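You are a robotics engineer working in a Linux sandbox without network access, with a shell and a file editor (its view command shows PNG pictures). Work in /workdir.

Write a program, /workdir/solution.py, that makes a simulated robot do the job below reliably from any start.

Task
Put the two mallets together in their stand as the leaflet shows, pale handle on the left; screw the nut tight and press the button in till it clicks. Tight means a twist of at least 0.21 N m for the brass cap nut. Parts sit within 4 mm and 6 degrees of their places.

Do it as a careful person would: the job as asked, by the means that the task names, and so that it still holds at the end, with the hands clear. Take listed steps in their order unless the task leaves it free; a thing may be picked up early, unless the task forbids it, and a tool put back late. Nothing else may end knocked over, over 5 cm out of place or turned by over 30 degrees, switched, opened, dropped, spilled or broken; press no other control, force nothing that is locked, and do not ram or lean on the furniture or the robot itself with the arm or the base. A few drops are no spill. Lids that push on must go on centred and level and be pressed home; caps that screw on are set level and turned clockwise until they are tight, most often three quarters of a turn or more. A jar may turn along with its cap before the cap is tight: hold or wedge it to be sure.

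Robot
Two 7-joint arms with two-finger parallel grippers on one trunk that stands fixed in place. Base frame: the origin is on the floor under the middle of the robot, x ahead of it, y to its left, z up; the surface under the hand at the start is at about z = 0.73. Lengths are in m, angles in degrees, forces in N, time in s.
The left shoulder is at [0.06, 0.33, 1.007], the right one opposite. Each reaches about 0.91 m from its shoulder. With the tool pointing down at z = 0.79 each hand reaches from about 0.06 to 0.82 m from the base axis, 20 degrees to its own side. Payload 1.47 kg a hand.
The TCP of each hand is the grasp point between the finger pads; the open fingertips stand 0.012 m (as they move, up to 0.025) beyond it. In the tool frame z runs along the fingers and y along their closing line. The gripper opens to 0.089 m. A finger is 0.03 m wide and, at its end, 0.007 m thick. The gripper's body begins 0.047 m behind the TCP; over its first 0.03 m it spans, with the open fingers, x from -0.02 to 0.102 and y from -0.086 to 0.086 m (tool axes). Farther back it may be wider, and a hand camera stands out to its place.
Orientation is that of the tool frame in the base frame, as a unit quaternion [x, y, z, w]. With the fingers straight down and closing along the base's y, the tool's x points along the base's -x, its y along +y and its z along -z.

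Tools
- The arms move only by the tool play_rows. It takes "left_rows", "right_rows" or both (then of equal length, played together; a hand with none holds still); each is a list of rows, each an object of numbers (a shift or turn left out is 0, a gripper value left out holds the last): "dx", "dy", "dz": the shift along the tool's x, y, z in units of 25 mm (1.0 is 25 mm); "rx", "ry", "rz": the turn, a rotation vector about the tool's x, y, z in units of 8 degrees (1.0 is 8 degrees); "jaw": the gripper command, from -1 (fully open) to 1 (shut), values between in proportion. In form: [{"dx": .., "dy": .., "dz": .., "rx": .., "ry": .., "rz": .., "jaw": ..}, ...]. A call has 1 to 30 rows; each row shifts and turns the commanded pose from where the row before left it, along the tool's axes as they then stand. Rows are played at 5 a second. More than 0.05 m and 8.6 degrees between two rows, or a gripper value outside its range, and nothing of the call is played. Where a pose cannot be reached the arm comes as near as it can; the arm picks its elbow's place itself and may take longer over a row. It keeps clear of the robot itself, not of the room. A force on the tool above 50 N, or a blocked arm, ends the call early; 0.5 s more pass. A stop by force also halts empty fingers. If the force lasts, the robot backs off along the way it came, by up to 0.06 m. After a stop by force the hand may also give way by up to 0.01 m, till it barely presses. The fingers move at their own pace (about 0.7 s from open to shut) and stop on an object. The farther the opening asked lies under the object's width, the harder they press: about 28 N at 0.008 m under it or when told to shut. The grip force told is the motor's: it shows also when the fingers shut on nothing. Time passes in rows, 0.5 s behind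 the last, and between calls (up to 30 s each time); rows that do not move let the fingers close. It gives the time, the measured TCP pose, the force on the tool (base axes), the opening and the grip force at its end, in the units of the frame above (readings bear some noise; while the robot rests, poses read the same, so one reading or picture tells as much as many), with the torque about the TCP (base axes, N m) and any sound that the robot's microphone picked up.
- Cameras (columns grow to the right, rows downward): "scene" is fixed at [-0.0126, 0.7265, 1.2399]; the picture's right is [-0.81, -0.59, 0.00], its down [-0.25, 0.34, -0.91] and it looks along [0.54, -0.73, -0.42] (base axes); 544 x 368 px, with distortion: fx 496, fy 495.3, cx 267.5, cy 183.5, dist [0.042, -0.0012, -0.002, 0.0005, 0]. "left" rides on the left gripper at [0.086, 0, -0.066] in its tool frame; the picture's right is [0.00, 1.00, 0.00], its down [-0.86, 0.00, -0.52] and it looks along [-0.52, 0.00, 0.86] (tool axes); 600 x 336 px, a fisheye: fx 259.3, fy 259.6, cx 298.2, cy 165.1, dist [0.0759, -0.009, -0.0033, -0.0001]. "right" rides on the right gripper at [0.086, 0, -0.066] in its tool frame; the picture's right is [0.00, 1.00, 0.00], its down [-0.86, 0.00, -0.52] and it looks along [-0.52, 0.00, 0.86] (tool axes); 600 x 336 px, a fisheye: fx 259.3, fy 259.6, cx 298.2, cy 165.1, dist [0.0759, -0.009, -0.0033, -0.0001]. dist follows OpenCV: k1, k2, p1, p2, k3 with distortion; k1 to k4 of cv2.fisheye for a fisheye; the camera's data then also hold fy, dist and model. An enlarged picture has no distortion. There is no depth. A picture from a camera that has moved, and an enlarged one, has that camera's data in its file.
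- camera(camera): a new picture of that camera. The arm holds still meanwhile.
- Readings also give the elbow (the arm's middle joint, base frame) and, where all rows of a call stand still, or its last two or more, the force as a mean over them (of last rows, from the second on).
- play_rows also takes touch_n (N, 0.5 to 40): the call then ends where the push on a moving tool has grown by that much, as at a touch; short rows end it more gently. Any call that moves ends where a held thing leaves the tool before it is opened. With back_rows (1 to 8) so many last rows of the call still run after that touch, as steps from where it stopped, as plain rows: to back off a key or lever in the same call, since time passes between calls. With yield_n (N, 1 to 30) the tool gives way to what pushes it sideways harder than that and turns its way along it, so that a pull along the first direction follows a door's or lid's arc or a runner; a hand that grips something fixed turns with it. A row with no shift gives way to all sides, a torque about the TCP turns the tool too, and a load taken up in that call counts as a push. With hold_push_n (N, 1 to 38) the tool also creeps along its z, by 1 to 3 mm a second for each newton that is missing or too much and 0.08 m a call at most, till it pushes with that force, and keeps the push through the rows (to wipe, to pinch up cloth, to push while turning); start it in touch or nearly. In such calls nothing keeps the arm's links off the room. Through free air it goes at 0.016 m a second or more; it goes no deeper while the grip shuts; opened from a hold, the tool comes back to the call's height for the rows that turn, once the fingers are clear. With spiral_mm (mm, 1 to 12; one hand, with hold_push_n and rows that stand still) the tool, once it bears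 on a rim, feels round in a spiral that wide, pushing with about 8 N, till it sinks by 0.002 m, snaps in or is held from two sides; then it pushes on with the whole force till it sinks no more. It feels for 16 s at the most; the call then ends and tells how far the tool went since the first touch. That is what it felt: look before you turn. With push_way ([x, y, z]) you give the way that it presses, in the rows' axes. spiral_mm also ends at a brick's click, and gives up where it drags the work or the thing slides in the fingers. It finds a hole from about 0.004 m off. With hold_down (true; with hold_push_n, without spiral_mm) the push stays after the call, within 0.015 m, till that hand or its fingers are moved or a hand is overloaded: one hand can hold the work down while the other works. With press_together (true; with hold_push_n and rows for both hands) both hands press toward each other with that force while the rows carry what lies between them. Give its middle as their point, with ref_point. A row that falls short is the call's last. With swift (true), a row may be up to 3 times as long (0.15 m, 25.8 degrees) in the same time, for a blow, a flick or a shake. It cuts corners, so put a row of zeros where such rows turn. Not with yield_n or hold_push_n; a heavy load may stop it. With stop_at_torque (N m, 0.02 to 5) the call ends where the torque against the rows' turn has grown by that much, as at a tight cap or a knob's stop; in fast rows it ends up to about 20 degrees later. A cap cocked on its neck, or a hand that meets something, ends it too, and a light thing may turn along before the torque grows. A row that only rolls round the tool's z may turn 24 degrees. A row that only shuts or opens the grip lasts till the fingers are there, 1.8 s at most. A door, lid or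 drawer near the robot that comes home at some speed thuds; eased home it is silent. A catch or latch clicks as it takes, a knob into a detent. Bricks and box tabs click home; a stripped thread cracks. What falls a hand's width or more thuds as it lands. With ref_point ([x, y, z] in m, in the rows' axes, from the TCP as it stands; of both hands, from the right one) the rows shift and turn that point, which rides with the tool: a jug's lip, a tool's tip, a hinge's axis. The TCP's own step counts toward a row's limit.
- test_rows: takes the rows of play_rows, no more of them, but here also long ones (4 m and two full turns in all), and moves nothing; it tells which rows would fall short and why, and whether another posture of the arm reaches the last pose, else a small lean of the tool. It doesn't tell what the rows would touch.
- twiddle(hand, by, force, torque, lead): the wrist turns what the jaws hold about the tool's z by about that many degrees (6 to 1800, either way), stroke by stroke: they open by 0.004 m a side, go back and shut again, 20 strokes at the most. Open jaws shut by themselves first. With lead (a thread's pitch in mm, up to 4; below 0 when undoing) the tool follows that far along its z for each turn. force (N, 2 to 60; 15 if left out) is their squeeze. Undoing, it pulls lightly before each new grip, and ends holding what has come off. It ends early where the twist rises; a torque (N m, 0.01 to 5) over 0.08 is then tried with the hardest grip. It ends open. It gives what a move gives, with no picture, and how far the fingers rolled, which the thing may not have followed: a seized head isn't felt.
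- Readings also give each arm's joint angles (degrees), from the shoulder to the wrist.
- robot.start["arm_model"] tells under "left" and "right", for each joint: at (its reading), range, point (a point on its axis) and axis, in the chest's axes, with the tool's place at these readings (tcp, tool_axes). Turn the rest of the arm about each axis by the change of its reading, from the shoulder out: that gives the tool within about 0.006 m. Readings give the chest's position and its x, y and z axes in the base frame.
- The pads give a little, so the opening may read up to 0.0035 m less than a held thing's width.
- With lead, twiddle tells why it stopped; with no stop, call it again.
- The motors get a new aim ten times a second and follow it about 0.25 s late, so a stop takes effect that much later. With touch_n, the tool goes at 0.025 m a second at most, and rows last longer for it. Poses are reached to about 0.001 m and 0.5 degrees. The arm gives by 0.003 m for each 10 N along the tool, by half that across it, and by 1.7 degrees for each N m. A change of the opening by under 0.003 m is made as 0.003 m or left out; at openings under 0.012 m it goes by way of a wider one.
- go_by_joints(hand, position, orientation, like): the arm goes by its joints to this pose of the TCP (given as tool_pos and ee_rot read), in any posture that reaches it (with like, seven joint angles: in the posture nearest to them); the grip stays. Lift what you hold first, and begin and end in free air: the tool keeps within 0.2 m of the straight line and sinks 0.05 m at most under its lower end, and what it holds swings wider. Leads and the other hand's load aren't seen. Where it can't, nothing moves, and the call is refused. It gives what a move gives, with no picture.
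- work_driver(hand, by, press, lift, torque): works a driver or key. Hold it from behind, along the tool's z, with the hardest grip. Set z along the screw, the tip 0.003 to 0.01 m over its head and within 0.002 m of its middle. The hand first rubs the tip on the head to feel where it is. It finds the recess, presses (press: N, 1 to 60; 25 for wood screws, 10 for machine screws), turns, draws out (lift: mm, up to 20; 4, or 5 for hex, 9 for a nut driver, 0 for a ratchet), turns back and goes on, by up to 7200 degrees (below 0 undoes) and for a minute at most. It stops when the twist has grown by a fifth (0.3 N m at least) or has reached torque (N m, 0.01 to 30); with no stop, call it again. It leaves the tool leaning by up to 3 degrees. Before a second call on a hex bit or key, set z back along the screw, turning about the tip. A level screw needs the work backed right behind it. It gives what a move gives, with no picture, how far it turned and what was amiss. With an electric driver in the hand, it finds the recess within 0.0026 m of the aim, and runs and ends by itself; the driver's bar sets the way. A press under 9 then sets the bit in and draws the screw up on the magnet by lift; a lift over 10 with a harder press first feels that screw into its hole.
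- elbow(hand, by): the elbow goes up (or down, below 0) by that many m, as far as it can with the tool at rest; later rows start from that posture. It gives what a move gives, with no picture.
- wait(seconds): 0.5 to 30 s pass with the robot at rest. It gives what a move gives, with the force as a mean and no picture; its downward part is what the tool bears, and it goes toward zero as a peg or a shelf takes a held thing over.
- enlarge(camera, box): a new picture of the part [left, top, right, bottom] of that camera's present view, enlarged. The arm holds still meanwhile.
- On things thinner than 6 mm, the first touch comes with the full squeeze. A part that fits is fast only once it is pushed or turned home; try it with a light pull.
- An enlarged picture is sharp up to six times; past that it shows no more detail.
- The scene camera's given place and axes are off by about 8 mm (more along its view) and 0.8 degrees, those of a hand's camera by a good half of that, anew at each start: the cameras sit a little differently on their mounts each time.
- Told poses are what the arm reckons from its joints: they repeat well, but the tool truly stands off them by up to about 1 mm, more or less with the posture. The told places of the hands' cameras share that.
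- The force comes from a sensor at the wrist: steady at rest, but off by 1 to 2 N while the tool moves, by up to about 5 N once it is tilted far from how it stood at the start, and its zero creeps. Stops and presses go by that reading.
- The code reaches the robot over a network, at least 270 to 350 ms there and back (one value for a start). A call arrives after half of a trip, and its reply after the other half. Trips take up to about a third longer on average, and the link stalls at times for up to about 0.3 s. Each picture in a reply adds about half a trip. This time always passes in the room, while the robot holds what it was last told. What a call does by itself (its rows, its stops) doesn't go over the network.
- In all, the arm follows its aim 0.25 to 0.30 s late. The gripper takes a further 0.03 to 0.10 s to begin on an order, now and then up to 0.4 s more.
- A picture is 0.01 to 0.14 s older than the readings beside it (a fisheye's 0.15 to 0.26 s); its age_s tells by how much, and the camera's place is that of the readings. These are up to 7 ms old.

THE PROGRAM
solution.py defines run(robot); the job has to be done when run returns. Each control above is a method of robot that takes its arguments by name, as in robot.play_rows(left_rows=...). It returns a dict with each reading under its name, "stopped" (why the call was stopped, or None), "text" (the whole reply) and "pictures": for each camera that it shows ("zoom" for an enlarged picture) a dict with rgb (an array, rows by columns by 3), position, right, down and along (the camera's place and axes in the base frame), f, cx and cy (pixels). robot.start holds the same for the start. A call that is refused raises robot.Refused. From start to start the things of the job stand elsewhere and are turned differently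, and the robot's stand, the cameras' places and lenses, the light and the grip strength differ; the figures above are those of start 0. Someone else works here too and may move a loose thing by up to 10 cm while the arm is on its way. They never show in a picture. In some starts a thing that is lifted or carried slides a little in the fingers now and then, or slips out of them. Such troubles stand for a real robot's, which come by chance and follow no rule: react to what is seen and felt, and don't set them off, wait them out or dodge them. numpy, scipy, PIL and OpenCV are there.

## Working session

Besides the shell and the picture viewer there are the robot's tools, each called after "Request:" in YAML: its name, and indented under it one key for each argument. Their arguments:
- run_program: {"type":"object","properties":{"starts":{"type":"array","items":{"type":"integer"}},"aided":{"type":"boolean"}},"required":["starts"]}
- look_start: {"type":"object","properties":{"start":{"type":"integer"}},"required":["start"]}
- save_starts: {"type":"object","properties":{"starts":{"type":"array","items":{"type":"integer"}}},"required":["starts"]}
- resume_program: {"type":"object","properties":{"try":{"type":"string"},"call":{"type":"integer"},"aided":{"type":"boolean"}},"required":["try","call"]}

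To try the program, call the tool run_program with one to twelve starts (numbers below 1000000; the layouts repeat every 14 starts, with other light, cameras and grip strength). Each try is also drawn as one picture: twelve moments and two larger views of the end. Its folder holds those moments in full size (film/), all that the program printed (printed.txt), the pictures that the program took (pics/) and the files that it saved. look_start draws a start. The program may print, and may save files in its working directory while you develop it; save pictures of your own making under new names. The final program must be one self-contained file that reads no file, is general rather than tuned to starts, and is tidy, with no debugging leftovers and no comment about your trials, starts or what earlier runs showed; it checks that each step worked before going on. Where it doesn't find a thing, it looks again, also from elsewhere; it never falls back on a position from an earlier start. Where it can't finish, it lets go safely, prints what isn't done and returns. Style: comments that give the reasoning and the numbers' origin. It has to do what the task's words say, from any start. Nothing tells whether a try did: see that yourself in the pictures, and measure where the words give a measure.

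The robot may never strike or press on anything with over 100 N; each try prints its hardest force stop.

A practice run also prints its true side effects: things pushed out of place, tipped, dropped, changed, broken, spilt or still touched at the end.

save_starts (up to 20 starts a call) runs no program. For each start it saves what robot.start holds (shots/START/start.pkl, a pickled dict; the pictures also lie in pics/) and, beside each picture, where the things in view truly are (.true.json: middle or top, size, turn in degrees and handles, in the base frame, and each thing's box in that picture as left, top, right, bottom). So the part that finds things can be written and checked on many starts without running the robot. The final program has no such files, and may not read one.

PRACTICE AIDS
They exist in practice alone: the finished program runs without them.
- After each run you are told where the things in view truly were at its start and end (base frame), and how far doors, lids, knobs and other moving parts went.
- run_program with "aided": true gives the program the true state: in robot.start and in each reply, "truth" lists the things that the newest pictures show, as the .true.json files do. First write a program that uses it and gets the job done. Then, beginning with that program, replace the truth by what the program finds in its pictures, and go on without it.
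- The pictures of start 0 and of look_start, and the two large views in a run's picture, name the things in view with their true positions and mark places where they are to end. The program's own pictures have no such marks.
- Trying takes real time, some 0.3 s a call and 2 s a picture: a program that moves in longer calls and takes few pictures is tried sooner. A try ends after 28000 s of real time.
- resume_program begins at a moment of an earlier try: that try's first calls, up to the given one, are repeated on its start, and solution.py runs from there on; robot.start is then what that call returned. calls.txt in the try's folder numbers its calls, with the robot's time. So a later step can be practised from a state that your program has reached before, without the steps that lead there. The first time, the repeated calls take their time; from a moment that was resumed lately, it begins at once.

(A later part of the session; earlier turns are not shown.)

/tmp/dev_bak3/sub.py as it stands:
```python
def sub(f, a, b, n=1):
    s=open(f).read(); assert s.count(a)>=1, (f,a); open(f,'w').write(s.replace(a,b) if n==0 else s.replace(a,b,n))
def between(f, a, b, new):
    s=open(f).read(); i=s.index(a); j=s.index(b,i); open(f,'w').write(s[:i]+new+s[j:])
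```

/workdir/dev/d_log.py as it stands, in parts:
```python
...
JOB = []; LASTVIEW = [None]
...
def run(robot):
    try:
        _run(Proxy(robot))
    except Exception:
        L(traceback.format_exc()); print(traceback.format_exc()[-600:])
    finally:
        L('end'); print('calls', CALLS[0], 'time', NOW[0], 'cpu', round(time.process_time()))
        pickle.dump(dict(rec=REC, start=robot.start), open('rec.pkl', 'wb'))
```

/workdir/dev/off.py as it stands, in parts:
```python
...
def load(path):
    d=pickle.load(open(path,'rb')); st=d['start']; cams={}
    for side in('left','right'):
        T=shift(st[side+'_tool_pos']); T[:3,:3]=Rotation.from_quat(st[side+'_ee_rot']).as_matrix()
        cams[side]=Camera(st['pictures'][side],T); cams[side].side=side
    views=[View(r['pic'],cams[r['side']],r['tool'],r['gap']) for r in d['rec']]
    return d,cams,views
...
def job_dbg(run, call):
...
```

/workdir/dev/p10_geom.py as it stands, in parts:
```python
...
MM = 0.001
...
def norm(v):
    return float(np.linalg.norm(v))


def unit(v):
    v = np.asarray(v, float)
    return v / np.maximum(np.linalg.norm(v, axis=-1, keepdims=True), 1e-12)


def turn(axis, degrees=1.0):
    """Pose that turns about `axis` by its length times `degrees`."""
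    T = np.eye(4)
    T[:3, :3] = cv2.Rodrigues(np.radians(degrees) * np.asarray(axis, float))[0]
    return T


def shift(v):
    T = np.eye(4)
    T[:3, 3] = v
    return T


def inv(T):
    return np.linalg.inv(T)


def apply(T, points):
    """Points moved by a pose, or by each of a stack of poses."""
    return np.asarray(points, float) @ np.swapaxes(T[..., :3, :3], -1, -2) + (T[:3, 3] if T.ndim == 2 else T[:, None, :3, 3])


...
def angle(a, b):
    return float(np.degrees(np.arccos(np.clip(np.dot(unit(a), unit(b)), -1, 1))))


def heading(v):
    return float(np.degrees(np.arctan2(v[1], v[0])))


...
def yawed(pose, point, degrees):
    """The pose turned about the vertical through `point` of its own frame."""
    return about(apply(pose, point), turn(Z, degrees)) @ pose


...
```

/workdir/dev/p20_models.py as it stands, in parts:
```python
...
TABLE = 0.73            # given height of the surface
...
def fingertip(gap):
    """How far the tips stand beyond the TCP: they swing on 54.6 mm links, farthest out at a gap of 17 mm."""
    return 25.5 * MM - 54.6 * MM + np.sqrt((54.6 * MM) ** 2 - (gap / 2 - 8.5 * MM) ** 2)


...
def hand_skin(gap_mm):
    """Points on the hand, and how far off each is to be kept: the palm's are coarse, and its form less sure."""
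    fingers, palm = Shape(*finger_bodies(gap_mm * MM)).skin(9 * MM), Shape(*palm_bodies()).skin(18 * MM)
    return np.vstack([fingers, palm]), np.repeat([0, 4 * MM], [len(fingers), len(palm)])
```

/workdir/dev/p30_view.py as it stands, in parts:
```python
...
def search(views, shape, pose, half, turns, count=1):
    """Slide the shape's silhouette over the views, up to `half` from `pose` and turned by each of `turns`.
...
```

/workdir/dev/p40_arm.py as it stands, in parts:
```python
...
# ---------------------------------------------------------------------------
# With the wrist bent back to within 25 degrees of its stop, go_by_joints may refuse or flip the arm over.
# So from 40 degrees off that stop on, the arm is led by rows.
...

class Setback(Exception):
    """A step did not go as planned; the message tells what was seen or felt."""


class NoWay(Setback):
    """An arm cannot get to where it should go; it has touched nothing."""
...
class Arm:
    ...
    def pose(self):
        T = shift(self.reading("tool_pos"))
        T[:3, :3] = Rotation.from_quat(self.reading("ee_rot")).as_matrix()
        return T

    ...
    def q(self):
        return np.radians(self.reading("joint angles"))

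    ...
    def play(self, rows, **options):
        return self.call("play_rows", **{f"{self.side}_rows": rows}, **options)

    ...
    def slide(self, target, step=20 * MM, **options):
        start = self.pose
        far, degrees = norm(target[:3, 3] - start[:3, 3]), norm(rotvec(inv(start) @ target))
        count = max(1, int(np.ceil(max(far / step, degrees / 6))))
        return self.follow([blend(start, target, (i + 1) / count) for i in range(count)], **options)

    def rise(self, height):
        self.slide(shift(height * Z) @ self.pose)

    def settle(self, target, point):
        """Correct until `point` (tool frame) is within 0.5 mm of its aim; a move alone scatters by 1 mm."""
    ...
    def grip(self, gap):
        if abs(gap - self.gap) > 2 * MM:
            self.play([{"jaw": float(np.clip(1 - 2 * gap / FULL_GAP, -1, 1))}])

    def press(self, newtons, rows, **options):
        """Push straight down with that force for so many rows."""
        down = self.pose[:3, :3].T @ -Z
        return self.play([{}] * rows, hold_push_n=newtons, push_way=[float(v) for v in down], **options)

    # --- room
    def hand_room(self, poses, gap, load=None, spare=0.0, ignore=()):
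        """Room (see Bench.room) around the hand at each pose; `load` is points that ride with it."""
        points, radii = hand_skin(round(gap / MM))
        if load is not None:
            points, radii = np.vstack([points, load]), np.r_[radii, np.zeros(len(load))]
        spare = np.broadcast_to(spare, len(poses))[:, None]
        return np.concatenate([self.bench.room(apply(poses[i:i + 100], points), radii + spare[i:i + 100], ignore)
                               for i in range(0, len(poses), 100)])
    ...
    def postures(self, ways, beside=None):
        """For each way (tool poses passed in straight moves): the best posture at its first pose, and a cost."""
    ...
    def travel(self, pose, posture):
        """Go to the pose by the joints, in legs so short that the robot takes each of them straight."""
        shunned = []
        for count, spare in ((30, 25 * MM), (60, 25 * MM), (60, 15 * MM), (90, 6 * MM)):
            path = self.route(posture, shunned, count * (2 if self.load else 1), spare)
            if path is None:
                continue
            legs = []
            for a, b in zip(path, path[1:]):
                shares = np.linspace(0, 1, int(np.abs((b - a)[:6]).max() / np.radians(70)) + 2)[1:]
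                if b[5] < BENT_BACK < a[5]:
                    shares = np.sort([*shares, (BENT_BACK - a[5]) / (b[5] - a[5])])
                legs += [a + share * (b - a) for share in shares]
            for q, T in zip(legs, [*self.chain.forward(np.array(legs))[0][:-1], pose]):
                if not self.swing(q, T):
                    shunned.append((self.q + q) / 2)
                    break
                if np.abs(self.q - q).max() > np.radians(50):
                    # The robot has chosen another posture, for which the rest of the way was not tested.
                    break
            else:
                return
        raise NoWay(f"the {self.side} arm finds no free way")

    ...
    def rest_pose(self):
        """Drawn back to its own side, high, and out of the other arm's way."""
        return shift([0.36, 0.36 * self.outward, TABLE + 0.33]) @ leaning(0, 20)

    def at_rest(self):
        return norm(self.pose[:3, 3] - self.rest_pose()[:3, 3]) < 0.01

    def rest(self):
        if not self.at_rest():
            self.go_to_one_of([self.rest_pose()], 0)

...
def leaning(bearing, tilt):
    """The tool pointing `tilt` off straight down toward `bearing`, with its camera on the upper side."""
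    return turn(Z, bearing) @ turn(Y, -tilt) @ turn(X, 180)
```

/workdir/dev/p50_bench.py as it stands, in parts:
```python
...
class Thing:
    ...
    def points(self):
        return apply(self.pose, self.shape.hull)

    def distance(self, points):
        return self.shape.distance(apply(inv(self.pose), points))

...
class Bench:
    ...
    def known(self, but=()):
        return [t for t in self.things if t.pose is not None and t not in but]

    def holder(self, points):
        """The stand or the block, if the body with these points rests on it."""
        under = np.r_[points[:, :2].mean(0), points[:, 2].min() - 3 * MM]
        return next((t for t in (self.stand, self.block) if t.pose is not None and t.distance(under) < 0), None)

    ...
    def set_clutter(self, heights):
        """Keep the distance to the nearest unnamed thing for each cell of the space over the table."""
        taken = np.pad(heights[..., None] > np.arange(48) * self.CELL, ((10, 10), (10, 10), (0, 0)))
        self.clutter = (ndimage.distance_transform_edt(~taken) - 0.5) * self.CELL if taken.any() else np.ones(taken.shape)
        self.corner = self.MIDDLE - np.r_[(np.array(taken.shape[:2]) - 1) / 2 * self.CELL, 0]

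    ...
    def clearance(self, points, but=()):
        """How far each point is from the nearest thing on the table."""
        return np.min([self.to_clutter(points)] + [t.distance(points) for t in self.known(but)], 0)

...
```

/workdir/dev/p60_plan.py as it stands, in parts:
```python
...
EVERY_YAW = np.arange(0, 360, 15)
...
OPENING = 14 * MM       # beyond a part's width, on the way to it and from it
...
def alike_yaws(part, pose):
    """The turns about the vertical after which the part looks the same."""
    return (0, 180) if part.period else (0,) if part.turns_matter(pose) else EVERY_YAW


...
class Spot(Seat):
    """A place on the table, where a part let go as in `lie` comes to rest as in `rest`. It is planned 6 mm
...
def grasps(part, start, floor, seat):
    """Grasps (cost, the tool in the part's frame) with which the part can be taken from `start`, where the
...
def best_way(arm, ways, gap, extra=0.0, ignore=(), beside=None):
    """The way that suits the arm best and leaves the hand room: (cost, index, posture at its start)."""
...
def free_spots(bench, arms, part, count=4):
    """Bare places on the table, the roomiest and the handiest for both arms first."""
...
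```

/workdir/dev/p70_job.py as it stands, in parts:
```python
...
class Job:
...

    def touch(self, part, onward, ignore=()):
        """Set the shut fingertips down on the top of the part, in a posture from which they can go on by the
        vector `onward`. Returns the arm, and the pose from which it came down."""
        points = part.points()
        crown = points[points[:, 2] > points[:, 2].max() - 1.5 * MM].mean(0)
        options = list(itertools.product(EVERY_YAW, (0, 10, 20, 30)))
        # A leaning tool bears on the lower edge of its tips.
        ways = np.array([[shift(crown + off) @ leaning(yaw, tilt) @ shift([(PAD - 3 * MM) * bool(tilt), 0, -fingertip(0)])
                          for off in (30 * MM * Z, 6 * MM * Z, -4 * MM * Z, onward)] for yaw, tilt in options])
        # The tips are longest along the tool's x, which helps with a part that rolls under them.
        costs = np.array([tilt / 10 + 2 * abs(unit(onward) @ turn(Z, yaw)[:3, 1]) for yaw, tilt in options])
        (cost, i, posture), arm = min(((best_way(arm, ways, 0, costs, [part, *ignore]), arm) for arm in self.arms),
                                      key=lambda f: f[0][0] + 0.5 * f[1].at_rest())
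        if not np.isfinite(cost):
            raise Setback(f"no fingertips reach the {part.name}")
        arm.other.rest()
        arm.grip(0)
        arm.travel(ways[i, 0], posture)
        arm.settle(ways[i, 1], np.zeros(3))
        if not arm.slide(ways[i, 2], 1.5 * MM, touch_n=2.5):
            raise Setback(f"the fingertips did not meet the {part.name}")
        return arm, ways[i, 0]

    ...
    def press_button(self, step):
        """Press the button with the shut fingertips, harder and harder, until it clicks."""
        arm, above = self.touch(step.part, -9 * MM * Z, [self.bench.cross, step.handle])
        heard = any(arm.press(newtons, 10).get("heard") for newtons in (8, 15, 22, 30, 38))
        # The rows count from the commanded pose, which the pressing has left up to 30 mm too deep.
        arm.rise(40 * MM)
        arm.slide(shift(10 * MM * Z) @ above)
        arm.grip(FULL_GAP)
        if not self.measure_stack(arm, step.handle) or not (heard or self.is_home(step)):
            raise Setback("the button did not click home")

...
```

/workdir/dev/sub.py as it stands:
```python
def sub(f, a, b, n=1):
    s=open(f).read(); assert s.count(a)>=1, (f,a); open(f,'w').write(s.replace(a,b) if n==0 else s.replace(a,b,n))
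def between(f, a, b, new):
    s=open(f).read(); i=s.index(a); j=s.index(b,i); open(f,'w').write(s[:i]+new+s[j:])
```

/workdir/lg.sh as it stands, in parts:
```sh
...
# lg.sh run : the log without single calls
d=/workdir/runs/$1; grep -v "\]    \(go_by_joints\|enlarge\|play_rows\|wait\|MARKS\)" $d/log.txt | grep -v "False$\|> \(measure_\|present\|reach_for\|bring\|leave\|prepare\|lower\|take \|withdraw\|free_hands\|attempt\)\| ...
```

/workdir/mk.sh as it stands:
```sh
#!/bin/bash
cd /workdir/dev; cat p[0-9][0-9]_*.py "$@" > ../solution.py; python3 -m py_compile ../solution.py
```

```bash
cd /workdir; for f in runs/02[1-9]_*/log.txt; do grep -B1 DEVIATES $f | grep -v "^--" | sed 's/  */ /g; s/array//g; s/ F \[.*//; s/cpu[0-9]*//' | cut -c1-190 | sed "s#^#${f:5:11} #"; done | tail -40; grep -c go_by_joints runs/02[5-9]_*/log.txt | tr '\n' ' '; grep -h REFUSED runs/02[4-9]_*/log.txt | sed 's/  */ /g; s/array//g' | cut -c1-330 | tail
```

```text
025_start0/ [329 848s ] go_by_joints left {} [0.5378 0.2062 1.1067] (([ 16., -27., 0., 145., 18., 9., -12.]),)
025_start0/ [330 851s ] go_by_joints left {} [0.5692 0.0872 1.1189] (([106., -3., -67., 141., 34., -46., -21.]), 'DEVIATES', ([ 38., -1., -0., 141., 32., -45., -16.]))
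025_start10 [119 318s ] ROUTE right [ -5. -53. -2. 149. 1. 64. -6.] [ 20. 40. 0. 101. -120. -54. 51.] 30 0.025 4 6.8s
025_start10 [120 328s ] go_by_joints right {} [ 0.3619 -0.3149 1.3811] (([-73., -56., 6., 122., -96., -70., 116.]), 'DEVIATES', ([ 5., -71., -2., 146., -18., 17., 16.]))
025_start6/ [78 179s ] go_by_joints left {} [0.8323 0.1682 0.9408] (([ 8., 42., 1., 89., -21., -7., -8.]),)
025_start6/ [79 181s ] go_by_joints left {} [0.7351 0.1007 0.999 ] (([ 27., 45., -28., 102., -33., -62., 24.]), 'DEVIATES', ([ 7., 41., 1., 105., -35., -55., 7.]))
025_start8/ [447 1039s ] EVENT go_by_joints left [0.5632 0.134 0.989 ] None stopped (left hand): the held thing left the tool; the commanded pose 
025_start8/ [447 1039s ] go_by_joints left {} [0.5632 0.134 0.989 ] (([ 20., 0., 1., 119., -0., 42., 21.]), 'DEVIATES', ([ 30., 16., 0., 132., 20., 0., 9.]))
026_start15 [238 547s ] go_by_joints right {} [0.6064 0.2391 1.1028] (([ 49., 32., 1., 88., 27., -9., -51.]),)
026_start15 [239 551s ] go_by_joints right {} [0.5961 0.1305 1.0749] (([ 98., 84., -97., 114., -12., -47., 78.]), 'DEVIATES', ([ 48., 33., 0., 110., 22., -55., -29.]))
026_start15 [240 553s ] go_by_joints right {} [ 0.7184 -0.1888 1.0649] (([ 74., 65., -82., 123., -0., -48., 92.]), 'DEVIATES', ([ 53., 35., -42., 121., 18., -53., 41.]))
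026_start17 [329 764s ] go_by_joints right {} [0.5294 0.213 0.9079] (([ 48., 32., 1., 107., -4., -7., 23.]),)
026_start17 [330 766s ] go_by_joints right {} [0.5723 0.1336 0.9981] (([ 22., 40., 33., 115., 17., -59., -24.]), 'DEVIATES', ([ 47., 35., 0., 117., 15., -55., -2.]))
026_start17 [486 1226s ] go_by_joints left {} [0.6016 0.2205 1.0929] (([ 13., -12., 3., 143., 18., -15., -2.]),)
026_start17 [487 1229s ] go_by_joints left {} [0.5794 0.1808 1.1018] (([-74., -64., 70., 148., -27., -43., 88.]), 'DEVIATES', ([ 34., 1., -0., 144., 42., -55., -13.]))
026_start20 [79 183s ] go_by_joints left {} [0.8312 0.1671 0.9407] (([ 9., 42., 1., 89., -17., -7., -12.]),)
026_start20 [80 185s ] go_by_joints left {} [0.7352 0.1004 0.9985] (([ 28., 45., -28., 102., -33., -62., 24.]), 'DEVIATES', ([ 7., 41., 1., 105., -35., -55., 7.]))
029_start30 [112 259s ] go_by_joints left {} [ 0.7744 -0.0187 1.0137] (([ 25., 39., -0., 90., -7., -15., -8.]),)
029_start30 [113 262s ] go_by_joints left {} [ 0.7025 -0.0369 1.029 ] (([ 74., 78., -82., 103., -4., -57., 74.]), 'DEVIATES', ([ 30., 42., -0., 104., -0., -55., -4.]))
029_start30 [128 302s ] go_by_joints left {} [0.8163 0.1746 1.1125] (([14., 27., 2., 91., 26., -6., -2.]),)
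029_start30 [129 304s ] go_by_joints left {} [0.6837 0.0616 1.0489] (([ 1., 44., 50., 105., 39., -71., -37.]), 'DEVIATES', ([ 38., 32., 0., 110., 46., -55., -12.]))
runs/025_start0/log.txt:101 runs/025_start10/log.txt:101 runs/025_start11/log.txt:110 runs/025_start13/log.txt:76 runs/025_start6/log.txt:283 runs/025_start7/log.txt:120 runs/025_start8/log.txt:247 runs/025_start9/log.txt:86 runs/026_start14/log.txt:179 runs/026_start15/log.txt:209 runs/026_start16/log.txt:1 runs/026_start17/log.txt:263 runs/026_start18/log.txt:157 runs/026_start20/log.txt:175 runs/029_start28/log.txt:112 runs/029_start30/log.txt:217 [516 1355s cpu487] REFUSED go_by_joints it found no way there; nothing moved {'position': [0.522, 0.02, 0.958], 'like': [57.374, 37.368, -0.046, 126.362, 59.31, -77.603, -14.008], 'orientation': [0.73, -0.0, 0.683, -0.0]} [([ 54., -8., -2., 138., -122., 66., 153.]), ([ -5., -53., -2., 149., 1., 64., -6.])]
[556 1496s cpu560] REFUSED go_by_joints it found no way there; nothing moved {'position': [0.522, 0.02, 0.958], 'like': [57.374, 37.368, -0.046, 126.362, 59.31, -77.603, -14.008], 'orientation': [0.73, -0.0, 0.683, -0.0]} [([ 30., -4., 2., 147., 45., -28., -11.]), ([ -5., -53., -2., 149., 1., 64., -6.])]
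[106 240s cpu71] REFUSED go_by_joints it found no way there; nothing moved {'position': [0.711, -0.025, 1.031], 'like': [28.952, 41.91, 0.003, 102.992, 1.195, -55.0, -2.998], 'orientation': [0.682, -0.185, 0.69, 0.157]} [([ 23., 42., -1., 89., -0., -22., -8.]), ([ -5., -53., -2., 149., 1., 64., -6.])]
[124 271s cpu81] REFUSED go_by_joints it found no way there; nothing moved {'position': [0.567, 0.097, 0.993], 'like': [20.864, -1.732, 0.137, 127.824, 55.918, 26.874, -76.703], 'orientation': [0.834, -0.412, 0.324, 0.172]} [([ 44., 19., 0., 144., -2., -28., 1.]), ([ -5., -53., -2., 149., 1., 64., -6.])]
[124 271s cpu85] REFUSED go_by_joints it found no way there; nothing moved {'position': [0.527, 0.151, 0.937], 'like': [18.681, -1.453, 0.137, 128.542, 11.172, 38.774, -79.618], 'orientation': [-0.696, 0.704, -0.141, 0.002]} [([ 44., 19., 0., 144., -2., -28., 1.]), ([ -5., -53., -2., 149., 1., 64., -6.])]
[175 419s cpu182] REFUSED go_by_joints it found no way there; nothing moved {'position': [0.545, 0.087, 0.946], 'like': [23.241, 1.054, 0.352, 129.859, 46.473, 25.954, -59.287], 'orientation': [0.882, -0.361, 0.249, 0.172]} [([ 47., 24., 1., 134., 7., -24., -4.]), ([ -5., -53., -2., 149., 1., 64., -6.])]
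[215 479s cpu130] REFUSED go_by_joints it found no way there; nothing moved {'position': [0.581, 0.145, 1.184], 'like': [87.601, 16.795, -44.152, 103.164, 38.799, -5.977, -9.352], 'orientation': [0.803, 0.148, 0.519, -0.253]} [([ -5., -53., -1., 149., 1., 64., -7.]), ([ 22., 57., 2., 44., 22., 56., 119.])]
[215 479s cpu131] REFUSED go_by_joints it found no way there; nothing moved {'position': [0.687, 0.188, 1.12], 'like': [54.803, 36.802, -19.886, 75.635, 12.034, 6.56, 36.854], 'orientation': [0.852, -0.016, 0.428, -0.302]} [([ -5., -53., -1., 149., 1., 64., -7.]), ([ 22., 57., 2., 44., 22., 56., 119.])]
[245 565s cpu177] REFUSED play_rows row 8 steps farther than a row can; nothing moved {} [([ -5., -53., -2., 149., 1., 64., -6.]), ([ 92., 74., -66., 124., 5., -55., 64.])]
[117 277s cpu89] REFUSED go_by_joints it found no way there; nothing moved {'position': [0.711, -0.026, 1.031], 'like': [29.088, 41.949, 0.114, 102.926, 1.397, -55.0, -3.085], 'orientation': [0.682, -0.184, 0.69, 0.158]} [([ 23., 42., 0., 89., 2., -22., -10.]), ([ -5., -53., -2., 149., 1., 64., -6.])]
```

```bash
cd /workdir; cat > /tmp/dev.py <<'E'
import re,glob,numpy as np
rows=[]
for f in sorted(glob.glob('runs/02[4-9]_*/log.txt')):
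    for l in open(f):
        if 'go_by_joints' not in l or 'EVENT' in l or 'left the tool' in l: continue
        if 'REFUSED' in l:
            m=re.search(r"'like': \[([^\]]*)\]",l); rows.append((2,[float(x) for x in m[1].split(',')])); continue
        a=re.findall(r'array\(\[([^\]]*)\]',l)
        if a: rows.append((int('DEVIATES' in l),[float(x) for x in a[-1].split(',')]))
k=np.array([r[0] for r in rows]); q=np.array([r[1] for r in rows])
for lo in range(-80,40,5):
    s=(q[:,5]>=lo-.5)&(q[:,5]<lo+4.5); print(lo,s.sum(),(k[s]==1).sum(),(k[s]==2).sum())
s=(q[:,5]<-40); 
print(np.c_[k[s],q[s]][np.argsort(q[s,6])].astype(int)[::1][:110].tolist())
E
python3 /tmp/dev.py; python3 - <<'E'
import pickle; st=pickle.load(open('/workdir/runs/029_start30/rec.pkl','rb'))['start']; print(st['arm_model']['left']['range'])
E
```

```text
-80 20 0 20
-75 1 0 1
-70 0 0 0
-65 0 0 0
-60 13 0 0
-55 102 8 2
-50 16 0 0
-45 23 1 0
-40 39 0 0
-35 37 0 0
-30 25 0 0
-25 23 0 0
-20 27 0 0
-15 22 0 0
-10 19 0 1
-5 46 0 0
0 58 0 0
5 31 0 1
10 39 0 0
15 44 1 0
20 30 0 0
25 69 0 2
30 153 0 0
35 381 0 1
[[0, 31, 31, 0, 105, -17, -55, -41], [0, 19, 24, -1, 119, 9, -55, -41], [1, 48, 33, 0, 110, 22, -55, -29], [0, 23, 6, 20, 134, 23, -49, -27], [0, 49, 25, 1, 135, 50, -55, -24], [0, 56, 27, 2, 135, 58, -55, -23], [0, 42, 2, 0, 145, 50, -47, -22], [0, 16, 15, 1, 130, 26, -44, -22], [0, 35, 16, 0, 142, 38, -55, -21], [0, 26, 19, 2, 123, 33, -48, -21], [0, 55, 30, 0, 125, 50, -55, -19], [0, 46, 28, 2, 116, 17, -55, -19], [0, 31, 5, 10, 134, 48, -42, -18], [0, 40, 14, 0, 130, 46, -55, -18], [0, 28, 19, 1, 133, 35, -55, -17], [0, 91, 5, -47, 141, 40, -55, -17], [0, 33, 46, 1, 100, 8, -55, -17], [0, 49, -7, 3, 130, 48, -54, -17], [0, 51, 33, 0, 120, 51, -55, -17], [0, 45, 19, 2, 131, 40, -55, -17], [0, 32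, 17, 1, 136, 37, -55, -16], [1, 38, -1, 0, 141, 32, -45, -16], [0, 50, 5, 2, 151, 50, -55, -15], [0, 44, 20, 1, 131, 52, -55, -15], [0, 50, 28, 1, 130, 40, -55, -15], [2, 49, 36, 0, 129, 60, -75, -14], [2, 57, 37, 0, 126, 59, -77, -14], [2, 57, 37, 0, 126, 59, -77, -14], [2, 57, 37, 0, 126, 59, -77, -14], [2, 57, 37, 0, 126, 59, -77, -14], [2, 57, 37, 0, 126, 59, -77, -14], [2, 57, 37, 0, 126, 59, -77, -14], [2, 57, 37, 0, 126, 59, -77, -14], [2, 57, 37, 0, 126, 59, -77, -14], [2, 57, 37, 0, 126, 59, -77, -14], [2, 57, 37, 0, 126, 59, -77, -14], [2, 57, 37, 0, 126, 59, -77, -14], [2, 57, 37, 0, 126, 59, -77, -14], [2, 57, 37, 0, 126, 59, -77, -14], [2, 57, 37, 0, 126, 59, -77, -14], [2, 57, 37, 0, 126, 59, -77, -14], [2, 57, 37, 0, 126, 59, -77, -14], [2, 57, 37, 0, 126, 59, -77, -14], [2, 57, 37, 0, 126, 59, -77, -14], [2, 57, 37, 0, 126, 59, -77, -14], [0, 45, 18, 1, 133, 43, -56, -14], [0, 43, 20, 2, 131, 52, -56, -14], [0, 40, 8, 7, 130, 50, -56, -14], [0, 44, 6, 4, 151, 53, -55, -14], [0, 40, 7, 8, 151, 52, -56, -14], [0, 40, 15, 1, 129, 34, -56, -14], [0, 48, 16, 0, 134, 44, -55, -14], [0, 42, 7, 6, 151, 52, -56, -13], [0, 44, 7, 4, 151, 52, -56, -13], [0, 43, 7, 5, 151, 52, -55, -13], [0, 41, 15, 0, 149, 39, -55, -13], [0, 46, 8, 1, 130, 50, -55, -13], [0, 41, 7, 1, 147, 47, -55, -13], [0, 46, 8, 1, 130, 50, -55, -13], [0, 46, 8, 1, 130, 50, -55, -13], [1, 34, 1, 0, 144, 42, -55, -13], [0, 46, 8, 1, 130, 50, -55, -13], [0, 47, 8, 0, 130, 50, -55, -13], [0, 50, 2, 5, 156, 59, -55, -12], [0, 54, 26, 0, 135, 45, -55, -12], [0, 40, 1, 0, 142, 51, -48, -12], [0, 48, 21, 0, 130, 46, -55, -12], [0, 50, 19, 1, 136, 37, -55, -12], [1, 38, 32, 0, 110, 46, -55, -12], [0, 42, 7, 1, 148, 46, -55, -12], [0, 43, 41, 0, 126, 49, -51, -11], [0, 36, 14, 1, 144, 40, -55, -11], [0,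 48, 13, 3, 131, 62, -56, -11], [0, 31, 2, 7, 143, 42, -42, -11], [0, 48, 20, 1, 130, 51, -55, -11], [0, 39, 14, -1, 146, 39, -55, -11], [0, 49, 28, -1, 128, 48, -55, -10], [0, 50, 8, 3, 143, 53, -55, -10], [0, 48, 7, 1, 136, 49, -48, -10], [0, 43, 13, 1, 144, 41, -54, -10], [0, 34, 8, 1, 152, 39, -55, -10], [0, 42, 15, 4, 144, 45, -56, -10], [0, 42, 21, 1, 132, 43, -55, -10], [0, 46, 10, 1, 142, 46, -55, -9], [0, 46, 14, 2, 143, 48, -55, -9], [0, 35, 7, 5, 128, 41, -56, -9], [0, 43, 11, 2, 143, 47, -55, -9], [0, 39, 32, -1, 143, 42, -50, -9], [0, 39, 14, 3, 144, 46, -56, -9], [0, 39, 5, 5, 147, 41, -47, -8], [0, 48, 18, 0, 135, 52, -55, -8], [0, 40, 13, 1, 151, 50, -55, -8], [0, 45, 18, 1, 132, 54, -55, -8], [0, 39, 40, -2, 128, 42, -50, -8], [0, 37, 9, 0, 133, 44, -55, -8], [0, 46, 11, 1, 146, 45, -55, -7], [0, 39, 32, 0, 112, 38, -55, -7], [0, 57, 30, 1, 118, 24, -55, -7], [0, 46, 11, 1, 146, 45, -55, -7], [0, 43, 5, 0, 147, 40, -46, -7], [0, 45, 13, 2, 144, 46, -55, -7], [0, 39, 13, -1, 149, 38, -54, -6], [0, 47, 13, 1, 135, 64, -56, -6], [0, 50, 34, -1, 114, 43, -55, -6], [0, 50, 38, 0, 132, 45, -55, -6], [0, 36, 14, 1, 146, 37, -55, -6], [0, 9, 1, 14, 144, 36, -55, -6], [0, 36, 28, 2, 132, 19, -55, -6], [0, 44, 43, -1, 131, 46, -55, -5], [0, 42, 15, 2, 145, 44, -55, -5]]
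[[-175.0, 175.0], [-116.0, 118.0], [-175.0, 175.0], [-3.0, 181.0], [-175.0, 175.0], [-95.0, 178.0], [-175.0, 175.0]]
```

```bash
cd /workdir/dev; cat > t40.py <<'E'
# why is a part not takeable: run dbg part
from off import *
run,dbg,name=sys.argv[1],int(sys.argv[2]),sys.argv[3]; job,b,d=job_dbg(run,dbg)
part=[p for p in b.parts if p.name==name][0]; step=[s for s in job.steps if s.part is part][0]
print(part.middle, angle(part.pose[:3,2],Z), 'holder', (h:=b.holder(part.points())) and h.name)
spot=Spot(part,shift(free_spots(b,job.arms,part)[0]),part.lies[0],part.lies[0])
for seat in (job.seat(step),spot):
  start=part.pose; points=part.points()
  G=grasps(part,start,points[:,2].min() if h else TABLE,seat); print(len(G),'grasps')
  for cost,grasp in G:
    tools=np.array([yawed(start,part.shape.middle,yaw)@grasp for yaw in alike_yaws(part,start)])
    ways=np.repeat(tools[:,None],4,1); ways[...,2,3]+=np.array([1,.6,.3,0])*60*MM
    arm=job.left
    room=arm.hand_room(ways.reshape(-1,4,4),part.width+OPENING,ignore=[part]).reshape(len(ways),-1).min(1); i=room.argmax()
    pts,rad=hand_skin(round((part.width+OPENING)/MM)); P=apply(ways[i],pts)
    near=sorted((round(float((t.distance(P)-rad).min()*1000),1),t.name) for t in b.known([part]))[:3]
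    print(f'{cost:.1f} tilt {angle(tools[0][:3,2],-Z):.0f} camup {tools[0][2,0]:.1f} at {np.round(inv(grasp)[:3,3]*1000)} best room {room[i]:.2f} yaw {heading(tools[i][:3,0]):.0f}',near,[round(float(a.postures(ways[i:i+1])[1][0]),1) for a in job.arms])
E
OMP_NUM_THREADS=1 timeout 500 python3 t40.py 029_start30 281 "second ferrule" | head -40
```

```text
[ 0.6422 -0.0429  0.787 ] 0.0013488459078410836 holder stand
22 grasps
1.5 tilt 0 camup 0.0 at [ 0. -0. 28.] best room -0.91 yaw 180 [(-9.5, 'brown handle'), (-9.1, 'dark head'), (4.5, 'stand')] [0.8, 0.6]
1.5 tilt 0 camup -0.0 at [-0.  0. 28.] best room -0.91 yaw 180 [(-9.5, 'brown handle'), (-9.1, 'dark head'), (4.5, 'stand')] [0.8, 0.6]
1.8 tilt 15 camup 0.3 at [-11.  -0.  29.] best room -0.56 yaw -0 [(-5.2, 'brown handle'), (-4.7, 'dark head'), (5.4, 'stand')] [0.1, 0.1]
2.2 tilt 30 camup 0.5 at [-16.  -0.  28.] best room -0.77 yaw -15 [(-7.7, 'brown handle'), (3.5, 'dark head'), (3.7, 'stand')] [0.2, 0.3]
2.3 tilt 0 camup 0.0 at [ 8. -0. 28.] best room -0.84 yaw 45 [(-8.5, 'brown handle'), (-8.5, 'dark head'), (4.5, 'stand')] [0.5, 0.1]
2.3 tilt 0 camup 0.0 at [-8. -0. 28.] best room -0.84 yaw -135 [(-8.5, 'brown handle'), (-8.5, 'dark head'), (4.5, 'stand')] [0.5, 0.9]
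2.3 tilt 0 camup -0.0 at [ 8.  0. 28.] best room -0.84 yaw 45 [(-8.5, 'brown handle'), (-8.5, 'dark head'), (4.5, 'stand')] [0.5, 0.1]
2.3 tilt 0 camup -0.0 at [-8.  0. 28.] best room -0.84 yaw -135 [(-8.5, 'brown handle'), (-8.5, 'dark head'), (4.5, 'stand')] [0.5, 0.9]
2.3 tilt 15 camup -0.3 at [11.  0. 29.] best room -0.65 yaw 165 [(-6.3, 'brown handle'), (3.7, 'stand'), (4.0, 'dark head')] [0.7, 0.3]
2.6 tilt 45 camup 0.7 at [-17.  -0.  27.] best room -0.45 yaw -15 [(-3.9, 'dark head'), (1.1, 'brown handle'), (3.1, 'stand')] [0.3, 0.4]
2.7 tilt 15 camup 0.3 at [-14.  -0.  28.] best room -0.69 yaw 15 [(-6.7, 'brown handle'), (-6.5, 'dark head'), (3.6, 'stand')] [0.2, 0.1]
3.2 tilt 30 camup 0.5 at [-13.  -0.  29.] best room -0.75 yaw -15 [(-7.5, 'brown handle'), (1.3, 'dark head'), (3.5, 'stand')] [0.2, 0.3]
3.2 tilt 30 camup -0.5 at [16.  0. 28.] best room -0.29 yaw 165 [(-2.0, 'brown handle'), (3.5, 'dark head'), (3.7, 'stand')] [0.4, 0.3]
3.3 tilt 60 camup 0.9 at [-19.  -0.  24.] best room -0.56 yaw -30 [(-5.2, 'brown handle'), (-4.3, 'dark head'), (3.1, 'stand')] [0.1, 0.5]
3.3 tilt 15 camup -0.3 at [14.  0. 28.] best room -0.60 yaw 180 [(-5.7, 'brown handle'), (-1.9, 'dark head'), (3.6, 'stand')] [0.4, 0.5]
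3.4 tilt 45 camup 0.7 at [-18.  -0.  27.] best room -0.37 yaw -15 [(-3.0, 'dark head'), (0.5, 'brown handle'), (3.8, 'stand')] [0.3, 0.4]
4.0 tilt 45 camup -0.7 at [17.  0. 27.] best room -0.45 yaw 165 [(-3.9, 'dark head'), (1.1, 'brown handle'), (3.1, 'stand')] [0.6, 0.3]
4.1 tilt 60 camup 0.9 at [-18.  -0.  25.] best room -0.52 yaw -30 [(-4.7, 'dark head'), (-3.8, 'brown handle'), (2.8, 'stand')] [0.1, 0.5]
4.2 tilt 30 camup -0.5 at [13.  0. 29.] best room -0.20 yaw 165 [(-0.9, 'brown handle'), (1.3, 'dark head'), (3.5, 'stand')] [0.4, 0.3]
4.8 tilt 45 camup -0.7 at [18.  0. 27.] best room -0.37 yaw 165 [(-3.0, 'dark head'), (0.5, 'brown handle'), (3.8, 'stand')] [0.6, 0.3]
5.0 tilt 60 camup -0.9 at [19.  0. 24.] best room -0.56 yaw 150 [(-5.2, 'brown handle'), (-4.3, 'dark head'), (3.1, 'stand')] [inf, 0.3]
5.9 tilt 60 camup -0.9 at [18.  0. 25.] best room -0.52 yaw 150 [(-4.7, 'dark head'), (-3.8, 'brown handle'), (2.8, 'stand')] [inf, 0.3]
20 grasps
1.3 tilt 0 camup 0.0 at [-5. -0. 27.] best room -0.85 yaw 165 [(-8.7, 'brown handle'), (-6.2, 'dark head'), (3.5, 'stand')] [1.2, 0.4]
1.3 tilt 0 camup -0.0 at [ 5.  0. 27.] best room -0.93 yaw -15 [(-9.7, 'brown handle'), (-6.2, 'dark head'), (3.5, 'stand')] [0.3, 0.1]
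1.8 tilt 15 camup 0.3 at [-10.  -0.  29.] best room -0.59 yaw -0 [(-5.6, 'dark head'), (-4.3, 'brown handle'), (5.5, 'stand')] [0.1, 0.1]
2.1 tilt 0 camup 0.0 at [-8. -0. 27.] best room -0.84 yaw -135 [(-8.5, 'brown handle'), (-8.4, 'dark head'), (3.5, 'stand')] [0.5, 0.9]
2.1 tilt 0 camup -0.0 at [ 8.  0. 27.] best room -0.84 yaw 45 [(-8.5, 'brown handle'), (-8.4, 'dark head'), (3.5, 'stand')] [0.5, 0.1]
2.2 tilt 30 camup 0.5 at [-16.  -0.  28.] best room -0.77 yaw -15 [(-7.7, 'brown handle'), (3.5, 'dark head'), (3.7, 'stand')] [0.2, 0.3]
2.3 tilt 0 camup 0.0 at [ 8. -0. 28.] best room -0.84 yaw 45 [(-8.5, 'brown handle'), (-8.5, 'dark head'), (4.5, 'stand')] [0.5, 0.1]
2.3 tilt 0 camup -0.0 at [-8.  0. 28.] best room -0.84 yaw -135 [(-8.5, 'brown handle'), (-8.5, 'dark head'), (4.5, 'stand')] [0.5, 0.9]
2.3 tilt 15 camup -0.3 at [10.  0. 29.] best room -0.72 yaw 165 [(-7.2, 'brown handle'), (3.0, 'dark head'), (3.5, 'stand')] [0.7, 0.3]
2.6 tilt 45 camup 0.7 at [-17.  -0.  27.] best room -0.45 yaw -15 [(-3.9, 'dark head'), (1.1, 'brown handle'), (3.1, 'stand')] [0.3, 0.4]
2.7 tilt 15 camup 0.3 at [-14.  -0.  28.] best room -0.69 yaw 15 [(-6.7, 'brown handle'), (-6.5, 'dark head'), (3.6, 'stand')] [0.2, 0.1]
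3.2 tilt 30 camup 0.5 at [-13.  -0.  29.] best room -0.75 yaw -15 [(-7.5, 'brown handle'), (1.3, 'dark head'), (3.5, 'stand')] [0.2, 0.3]
3.2 tilt 30 camup -0.5 at [16.  0. 28.] best room -0.29 yaw 165 [(-2.0, 'brown handle'), (3.5, 'dark head'), (3.7, 'stand')] [0.4, 0.3]
3.3 tilt 60 camup 0.9 at [-19.  -0.  24.] best room -0.56 yaw -30 [(-5.2, 'brown handle'), (-4.3, 'dark head'), (3.1, 'stand')] [0.1, 0.5]
3.3 tilt 15 camup -0.3 at [14.  0. 28.] best room -0.60 yaw 180 [(-5.7, 'brown handle'), (-1.9, 'dark head'), (3.6, 'stand')] [0.4, 0.5]
```

```bash
cd /workdir/dev; cat > /tmp/e.py <<'E'
from sub import *
f='p40_arm.py'
between(f,'''# With the wrist bent back''','''class Setback''','''# With the wrist bent back toward its stop at -95 degrees, go_by_joints may refuse or swing the elbow far out.
# So over the last 60 degrees the arm is led by rows.
BENT_BACK = np.radians(-35)


''')
sub(f,'''                if np.abs(self.q - q).max() > np.radians(50):''','''                if np.abs(self.q - q).max() > np.radians(50 if T is pose else 20):''')
f='p70_job.py'
between(f,'''    def touch(self''','''        heard = any(''','''    def touch(self, part, spot, onward, ignore=()):
        """Set the shut fingertips down on a spot of the part's top, in a posture from which they can go on by
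        the vector `onward`. Returns the arm, and the pose from which it came down."""
        options = list(itertools.product(EVERY_YAW, (0, 10, 20, 30, 45), (0, 90, -90)))
        tools = np.array([leaning(yaw, tilt) @ turn(Z, roll) for yaw, tilt, roll in options])
        # A leaning tool bears on the lower edge of its tips, which are 32 by 14 mm.
        bearing = np.c_[np.sign(np.round(tools[:, 2, :2], 3)) * (-13 * MM, -5 * MM), [fingertip(0)] * len(tools)]
        ways = np.array([[shift(spot + off) @ tool @ shift(-edge) for off in (30 * MM * Z, 6 * MM * Z, -4 * MM * Z, onward)]
                         for tool, edge in zip(tools, bearing)])
        # Their length helps with a part that rolls under them.
        costs = np.array([tilt / 10 + abs(roll) / 45 for _, tilt, roll in options]) + 2 * np.abs(tools[:, :3, 1] @ unit(onward))
        (cost, i, posture), arm = min(((best_way(arm, ways, 0, costs, [part, *ignore]), arm) for arm in self.arms),
                                      key=lambda f: f[0][0] + 0.5 * f[1].at_rest())
        if not np.isfinite(cost):
            raise NoWay(f"no fingertips reach the {part.name}")
        arm.other.rest()
        arm.grip(0)
        arm.travel(ways[i, 0], posture)
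        arm.settle(ways[i, 1], np.zeros(3))
        if not arm.slide(ways[i, 2], 1.5 * MM, touch_n=2.5):
            raise Setback(f"the fingertips did not meet the {part.name}")
        return arm, ways[i, 0]

    def draw_out(self, part):
        """Draw a part that the fingers cannot get round 30 mm toward open room, by its top."""
        points, steps = part.points(), np.array([turn(Z, yaw)[:3, 0] for yaw in EVERY_YAW[::2]]) * 30 * MM
        room = sum(self.bench.clearance(points + share * steps[:, None], [part]).min(1) for share in (0.3, 0.6, 1))
        spots = free_spots(self.bench, self.arms, part, 1) or [self.bench.MIDDLE]
        liking = room + 0.3 * steps @ unit((spots[0] - part.middle) * [1, 1, 0])
        # A little chance keeps a pull that did not help from being made over and over.
        order = np.argsort(self.left.random.normal(-liking, 3 * MM))
        crown = points[points[:, 2] > points[:, 2].max() - 1.5 * MM]
        # If there is no room over its middle, there may be over its leading edge.
        for step, ahead in itertools.product(steps[order[:5]], (0, 0.8)):
            with contextlib.suppress(NoWay):
                arm, above = self.touch(part, crown.mean(0) + ahead * (crown[(crown @ step).argmax()] - crown.mean(0)), step)
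                part.pose = None
                arm.slide(shift(step) @ arm.pose, 3 * MM, hold_push_n=4, push_way=arm.down())
                arm.rise(40 * MM)
                return arm.slide(shift(step + 10 * MM * Z) @ above)

    def press_button(self, step):
        """Press the button with the shut fingertips, harder and harder, until it clicks."""
        crown = apply(step.part.pose, step.part.shape.hull[:, 2].max() * Z)
        arm, above = self.touch(step.part, crown, -9 * MM * Z, [self.bench.cross, step.handle])
''')
f='p40_arm.py'
between(f,'''    def press(self''','''    # --- room''','''    def down(self):
        return [float(v) for v in self.pose[:3, :3].T @ -Z]

    def press(self, newtons, rows, **options):
        """Push straight down with that force for so many rows."""
        return self.play([{}] * rows, hold_push_n=newtons, push_way=self.down(), **options)

''')
E
PYTHONPATH=. python3 /tmp/e.py; cat > t41.py <<'E'
# offline: does draw_out find a way: run dbg part
from off import *
run,dbg,name=sys.argv[1],int(sys.argv[2]),sys.argv[3]; job,b,d=job_dbg(run,dbg)
part=[p for p in b.parts if p.name==name][0]; print(part.middle,angle(part.pose[:3,2],Z))
class Done(Exception): pass
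def travel(self,pose,q):
    if norm(pose[:3,3]-self.rest_pose()[:3,3])<.01: return
    print('->',self.side,pose[:3,3],'z',pose[:3,2],'x',pose[:3,0],np.round(np.degrees(q))); raise Done
Arm.travel=travel; Arm.grip=lambda *a:None; t=job.touch
def touch(part,spot,step): print('try',spot,step); return t(part,spot,step)
job.touch=touch; t0=time.time()
try: job.draw_out(part)
except Done: pass
print(time.time()-t0)
E
OMP_NUM_THREADS=1 timeout 250 python3 t41.py 029_start30 281 "second ferrule"; OMP_NUM_THREADS=1 timeout 250 python3 t41.py 026_start17 531 "cap nut"
```

```text
[ 0.6422 -0.0429  0.787 ] 0.0013488459078410836
try [ 0.6422 -0.0429  0.7937] [-0.026 -0.015  0.   ]
-> left [ 0.6286 -0.0466  0.8448] z [ 0.683   0.183  -0.7071] x [ 0.2588 -0.9659  0.    ] [ 41.  38.  -0.  94. -66.  40.  16.]
2.397249221801758
[ 0.5731 -0.137   0.7454] 90.02899065890993
try [ 0.5754 -0.1345  0.7604] [0.015 0.026 0.   ]
-> left [ 0.5754 -0.1345  0.8152] z [-0.  0. -1.] x [-0.5   -0.866  0.   ] [ 42.  56.  -0.  57.   0.  67. -78.]
3.0647430419921875
```

```bash
cd /workdir/dev; cat > mkres.py <<'E'
# mkres.py run call : d_res.py restores the job's knowledge of that moment (for resume_program)
import sys,pickle,base64,numpy as np
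d=pickle.load(open(f'/workdir/runs/{sys.argv[1]}/dbg{int(sys.argv[2]):04d}.pkl','rb'))
for k in ('clutter','readings','travel','corner'): d.pop(k)
d['bare']=np.packbits(d['bare'])
open('d_res.py','w').write(f'''

import base64
_ji2 = Job.__init__
def _resume(self, robot):
    _ji2(self, robot); d = pickle.loads(base64.b64decode({base64.b64encode(pickle.dumps(d))!r})); b = self.bench; T = b.things
    for t, p in zip(T, d['poses']): t.pose = p
    b.bare = np.unpackbits(d['bare'])[:b.bare.size].reshape(b.bare.shape).astype(bool); b.set_clutter(np.zeros(b.bare.shape))
    for a, (l, lp, o, m, h) in zip(self.arms, d['load']): a.load, a.load_pose, a.origin, a.camera.mount, a.camera.table_hue = l and T[l], lp, o, m, h
    self.mounted = {{T[i] for i in d['mounted']}}; self.done = {{T[i] for i in d['done']}}; self.leans = dict(zip(self.leans, d['leans'])); self.stocks = d['stocks']; self.calibrated = True
Job.__init__ = _resume
''')
E
python3 mkres.py 029_start30 281; ../mk.sh d_log.py d_res.py
```

```text
(no output)
```

Request:
resume_program:
  try: "029_start30"
  call: 281
  aided: true

```text
start 30: the program ran to its end; ended at 625 s after 0 calls; force stops 1, the hardest at 69 N; side effects: none; picture: runs/030_start30/film.png
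truly, at the start (base frame, m): pale studded handle middle [0.67, 0.266, 0.758], turned -106.0 degrees; brass ferrule middle [0.599, -0.17, 0.757], turned -82.0 degrees; dark tapered head middle [0.612, 0.005, 0.767], turned -70.0 degrees; brown bored handle middle [0.671, 0.339, 0.758], turned -106.0 degrees; brass ferrule middle [0.606, -0.22, 0.757], turned -82.0 degrees; pale cross head middle [0.746, -0.287, 0.753], turned -54.0 degrees; brass cap nut middle [0.612, -0.267, 0.758], turned -82.0 degrees; dark wooden button middle [0.536, -0.437, 0.742], turned -2.0 degrees; fittings block middle [0.609, -0.242, 0.74], turned -82.0 degrees; pale segment middle [0.597, -0.569, 0.741], turned -82.0 degrees; pale segment middle [0.525, -0.569, 0.741], turned -80.0 degrees; red segment middle [0.597, -0.647, 0.741], turned -115.0 degrees; pale segment middle [0.525, -0.647, 0.741], turned -106.0 degrees
truly, at the end (base frame, m): pale studded handle middle [0.675, 0.08, 0.847], turned -132.0 degrees; brass ferrule middle [0.642, -0.043, 0.787], turned -76.0 degrees; dark tapered head middle [0.612, 0.005, 0.767], turned -70.0 degrees; brown bored handle middle [0.675, -0.04, 0.828], turned -121.0 degrees; brass ferrule middle [0.675, 0.079, 0.865], turned 27.0 degrees; pale cross head middle [0.746, -0.287, 0.753], turned -54.0 degrees; brass cap nut middle [0.612, -0.267, 0.758], turned -82.0 degrees; dark wooden button middle [0.536, -0.437, 0.742], turned -2.0 degrees; handle cradle middle [0.642, 0.311, 0.741], turned -106.0 degrees; pale segment middle [0.525, -0.569, 0.741], turned -80.0 degrees; fittings block middle [0.609, -0.242, 0.74], turned -82.0 degrees; pale segment middle [0.597, -0.569, 0.741], turned -82.0 degrees

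    _ji(self, robot); JOB.append(self)
    ~~~^^^^^^^^^^^^^
  File "solution.py", line 1479, in __init__
    self.left, self.right = self.arms = [Arm(robot, side, readings, bench) for side in ("left", "right")]
                                         ~~~^^^^^^^^^^^^^^^^^^^^^^^^^^^^^^
  File "solution.py", line 2098, in _init2
    _ai(self, robot, side, *a); self.camera.side = side
    ~~~^^^^^^^^^^^^^^^^^^^^^^^
  File "solution.py", line 671, in __init__
    self.camera = Camera(robot.start["pictures"][side], self.pose)
                         ~~~~~~~~~~~~~~~~~~~~~~~^^^^^^
KeyError: 'left'

calls 0 time 0.0 cpu 2
```

```bash
cd /workdir/dev; python3 - <<'E'
from sub import *
sub('mkres.py',"""    _ji2(self, robot); d =""","""    robot.start = dict(robot.start, pictures={{s: robot._r.camera(camera=s)['pictures'][s] for s in ('left', 'right')}})
    _ji2(self, robot); d =""")
sub('d_log.py',"start=robot.start)","start=JOB[0].left.robot.start if JOB else robot.start)")
E
python3 mkres.py 029_start30 281; ../mk.sh d_log.py d_res.py
```

```text
(no output)
```

Request:
resume_program:
  try: "029_start30"
  call: 281
  aided: true

```text
start 30: the program ran to its end; ended at 1986 s after 514 calls; force stops 0; side effects: none; picture: runs/031_start30/film.png
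truly, at the start (base frame, m): pale studded handle middle [0.67, 0.266, 0.758], turned -106.0 degrees; brass ferrule middle [0.599, -0.17, 0.757], turned -82.0 degrees; dark tapered head middle [0.612, 0.005, 0.767], turned -70.0 degrees; brown bored handle middle [0.671, 0.339, 0.758], turned -106.0 degrees; brass ferrule middle [0.606, -0.22, 0.757], turned -82.0 degrees; pale cross head middle [0.746, -0.287, 0.753], turned -54.0 degrees; brass cap nut middle [0.612, -0.267, 0.758], turned -82.0 degrees; dark wooden button middle [0.536, -0.437, 0.742], turned -2.0 degrees; fittings block middle [0.609, -0.242, 0.74], turned -82.0 degrees; pale segment middle [0.597, -0.569, 0.741], turned -82.0 degrees; pale segment middle [0.525, -0.569, 0.741], turned -80.0 degrees; red segment middle [0.597, -0.647, 0.741], turned -115.0 degrees; pale segment middle [0.525, -0.647, 0.741], turned -106.0 degrees
truly, at the end (base frame, m): pale studded handle middle [0.675, 0.079, 0.847], turned -138.0 degrees; brass ferrule middle [0.675, -0.04, 0.865], turned -127.0 degrees; dark tapered head middle [0.675, 0.08, 0.909], turned -137.0 degrees; brown bored handle middle [0.675, -0.04, 0.828], turned -119.0 degrees; brass ferrule middle [0.675, 0.08, 0.865], turned -36.0 degrees; pale cross head middle [0.675, -0.04, 0.895], turned -90.0 degrees; brass cap nut middle [0.675, 0.079, 0.955], turned -46.0 degrees; dark wooden button middle [0.675, -0.04, 0.918], turned -2.0 degrees; pale segment middle [0.525, -0.569, 0.741], turned -80.0 degrees; fittings block middle [0.61, -0.246, 0.74], turned -82.0 degrees; handle cradle middle [0.642, 0.311, 0.741], turned -106.0 degrees; pale segment middle [0.597, -0.569, 0.741], turned -82.0 degrees
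Setback: no arm could take the second ferrule as it lay.
Setback: the cap nut slipped out of the fingers.
Setback: the cross head slipped out of the fingers.
Setback: the cross head slipped out of the fingers.
Setback: the cross head slipped out of the fingers.
Setback: the brown handle does not show as it should.
Both mallets stand assembled; the nut is tight, the button in.
calls 512 time 1986.2 cpu 396
```

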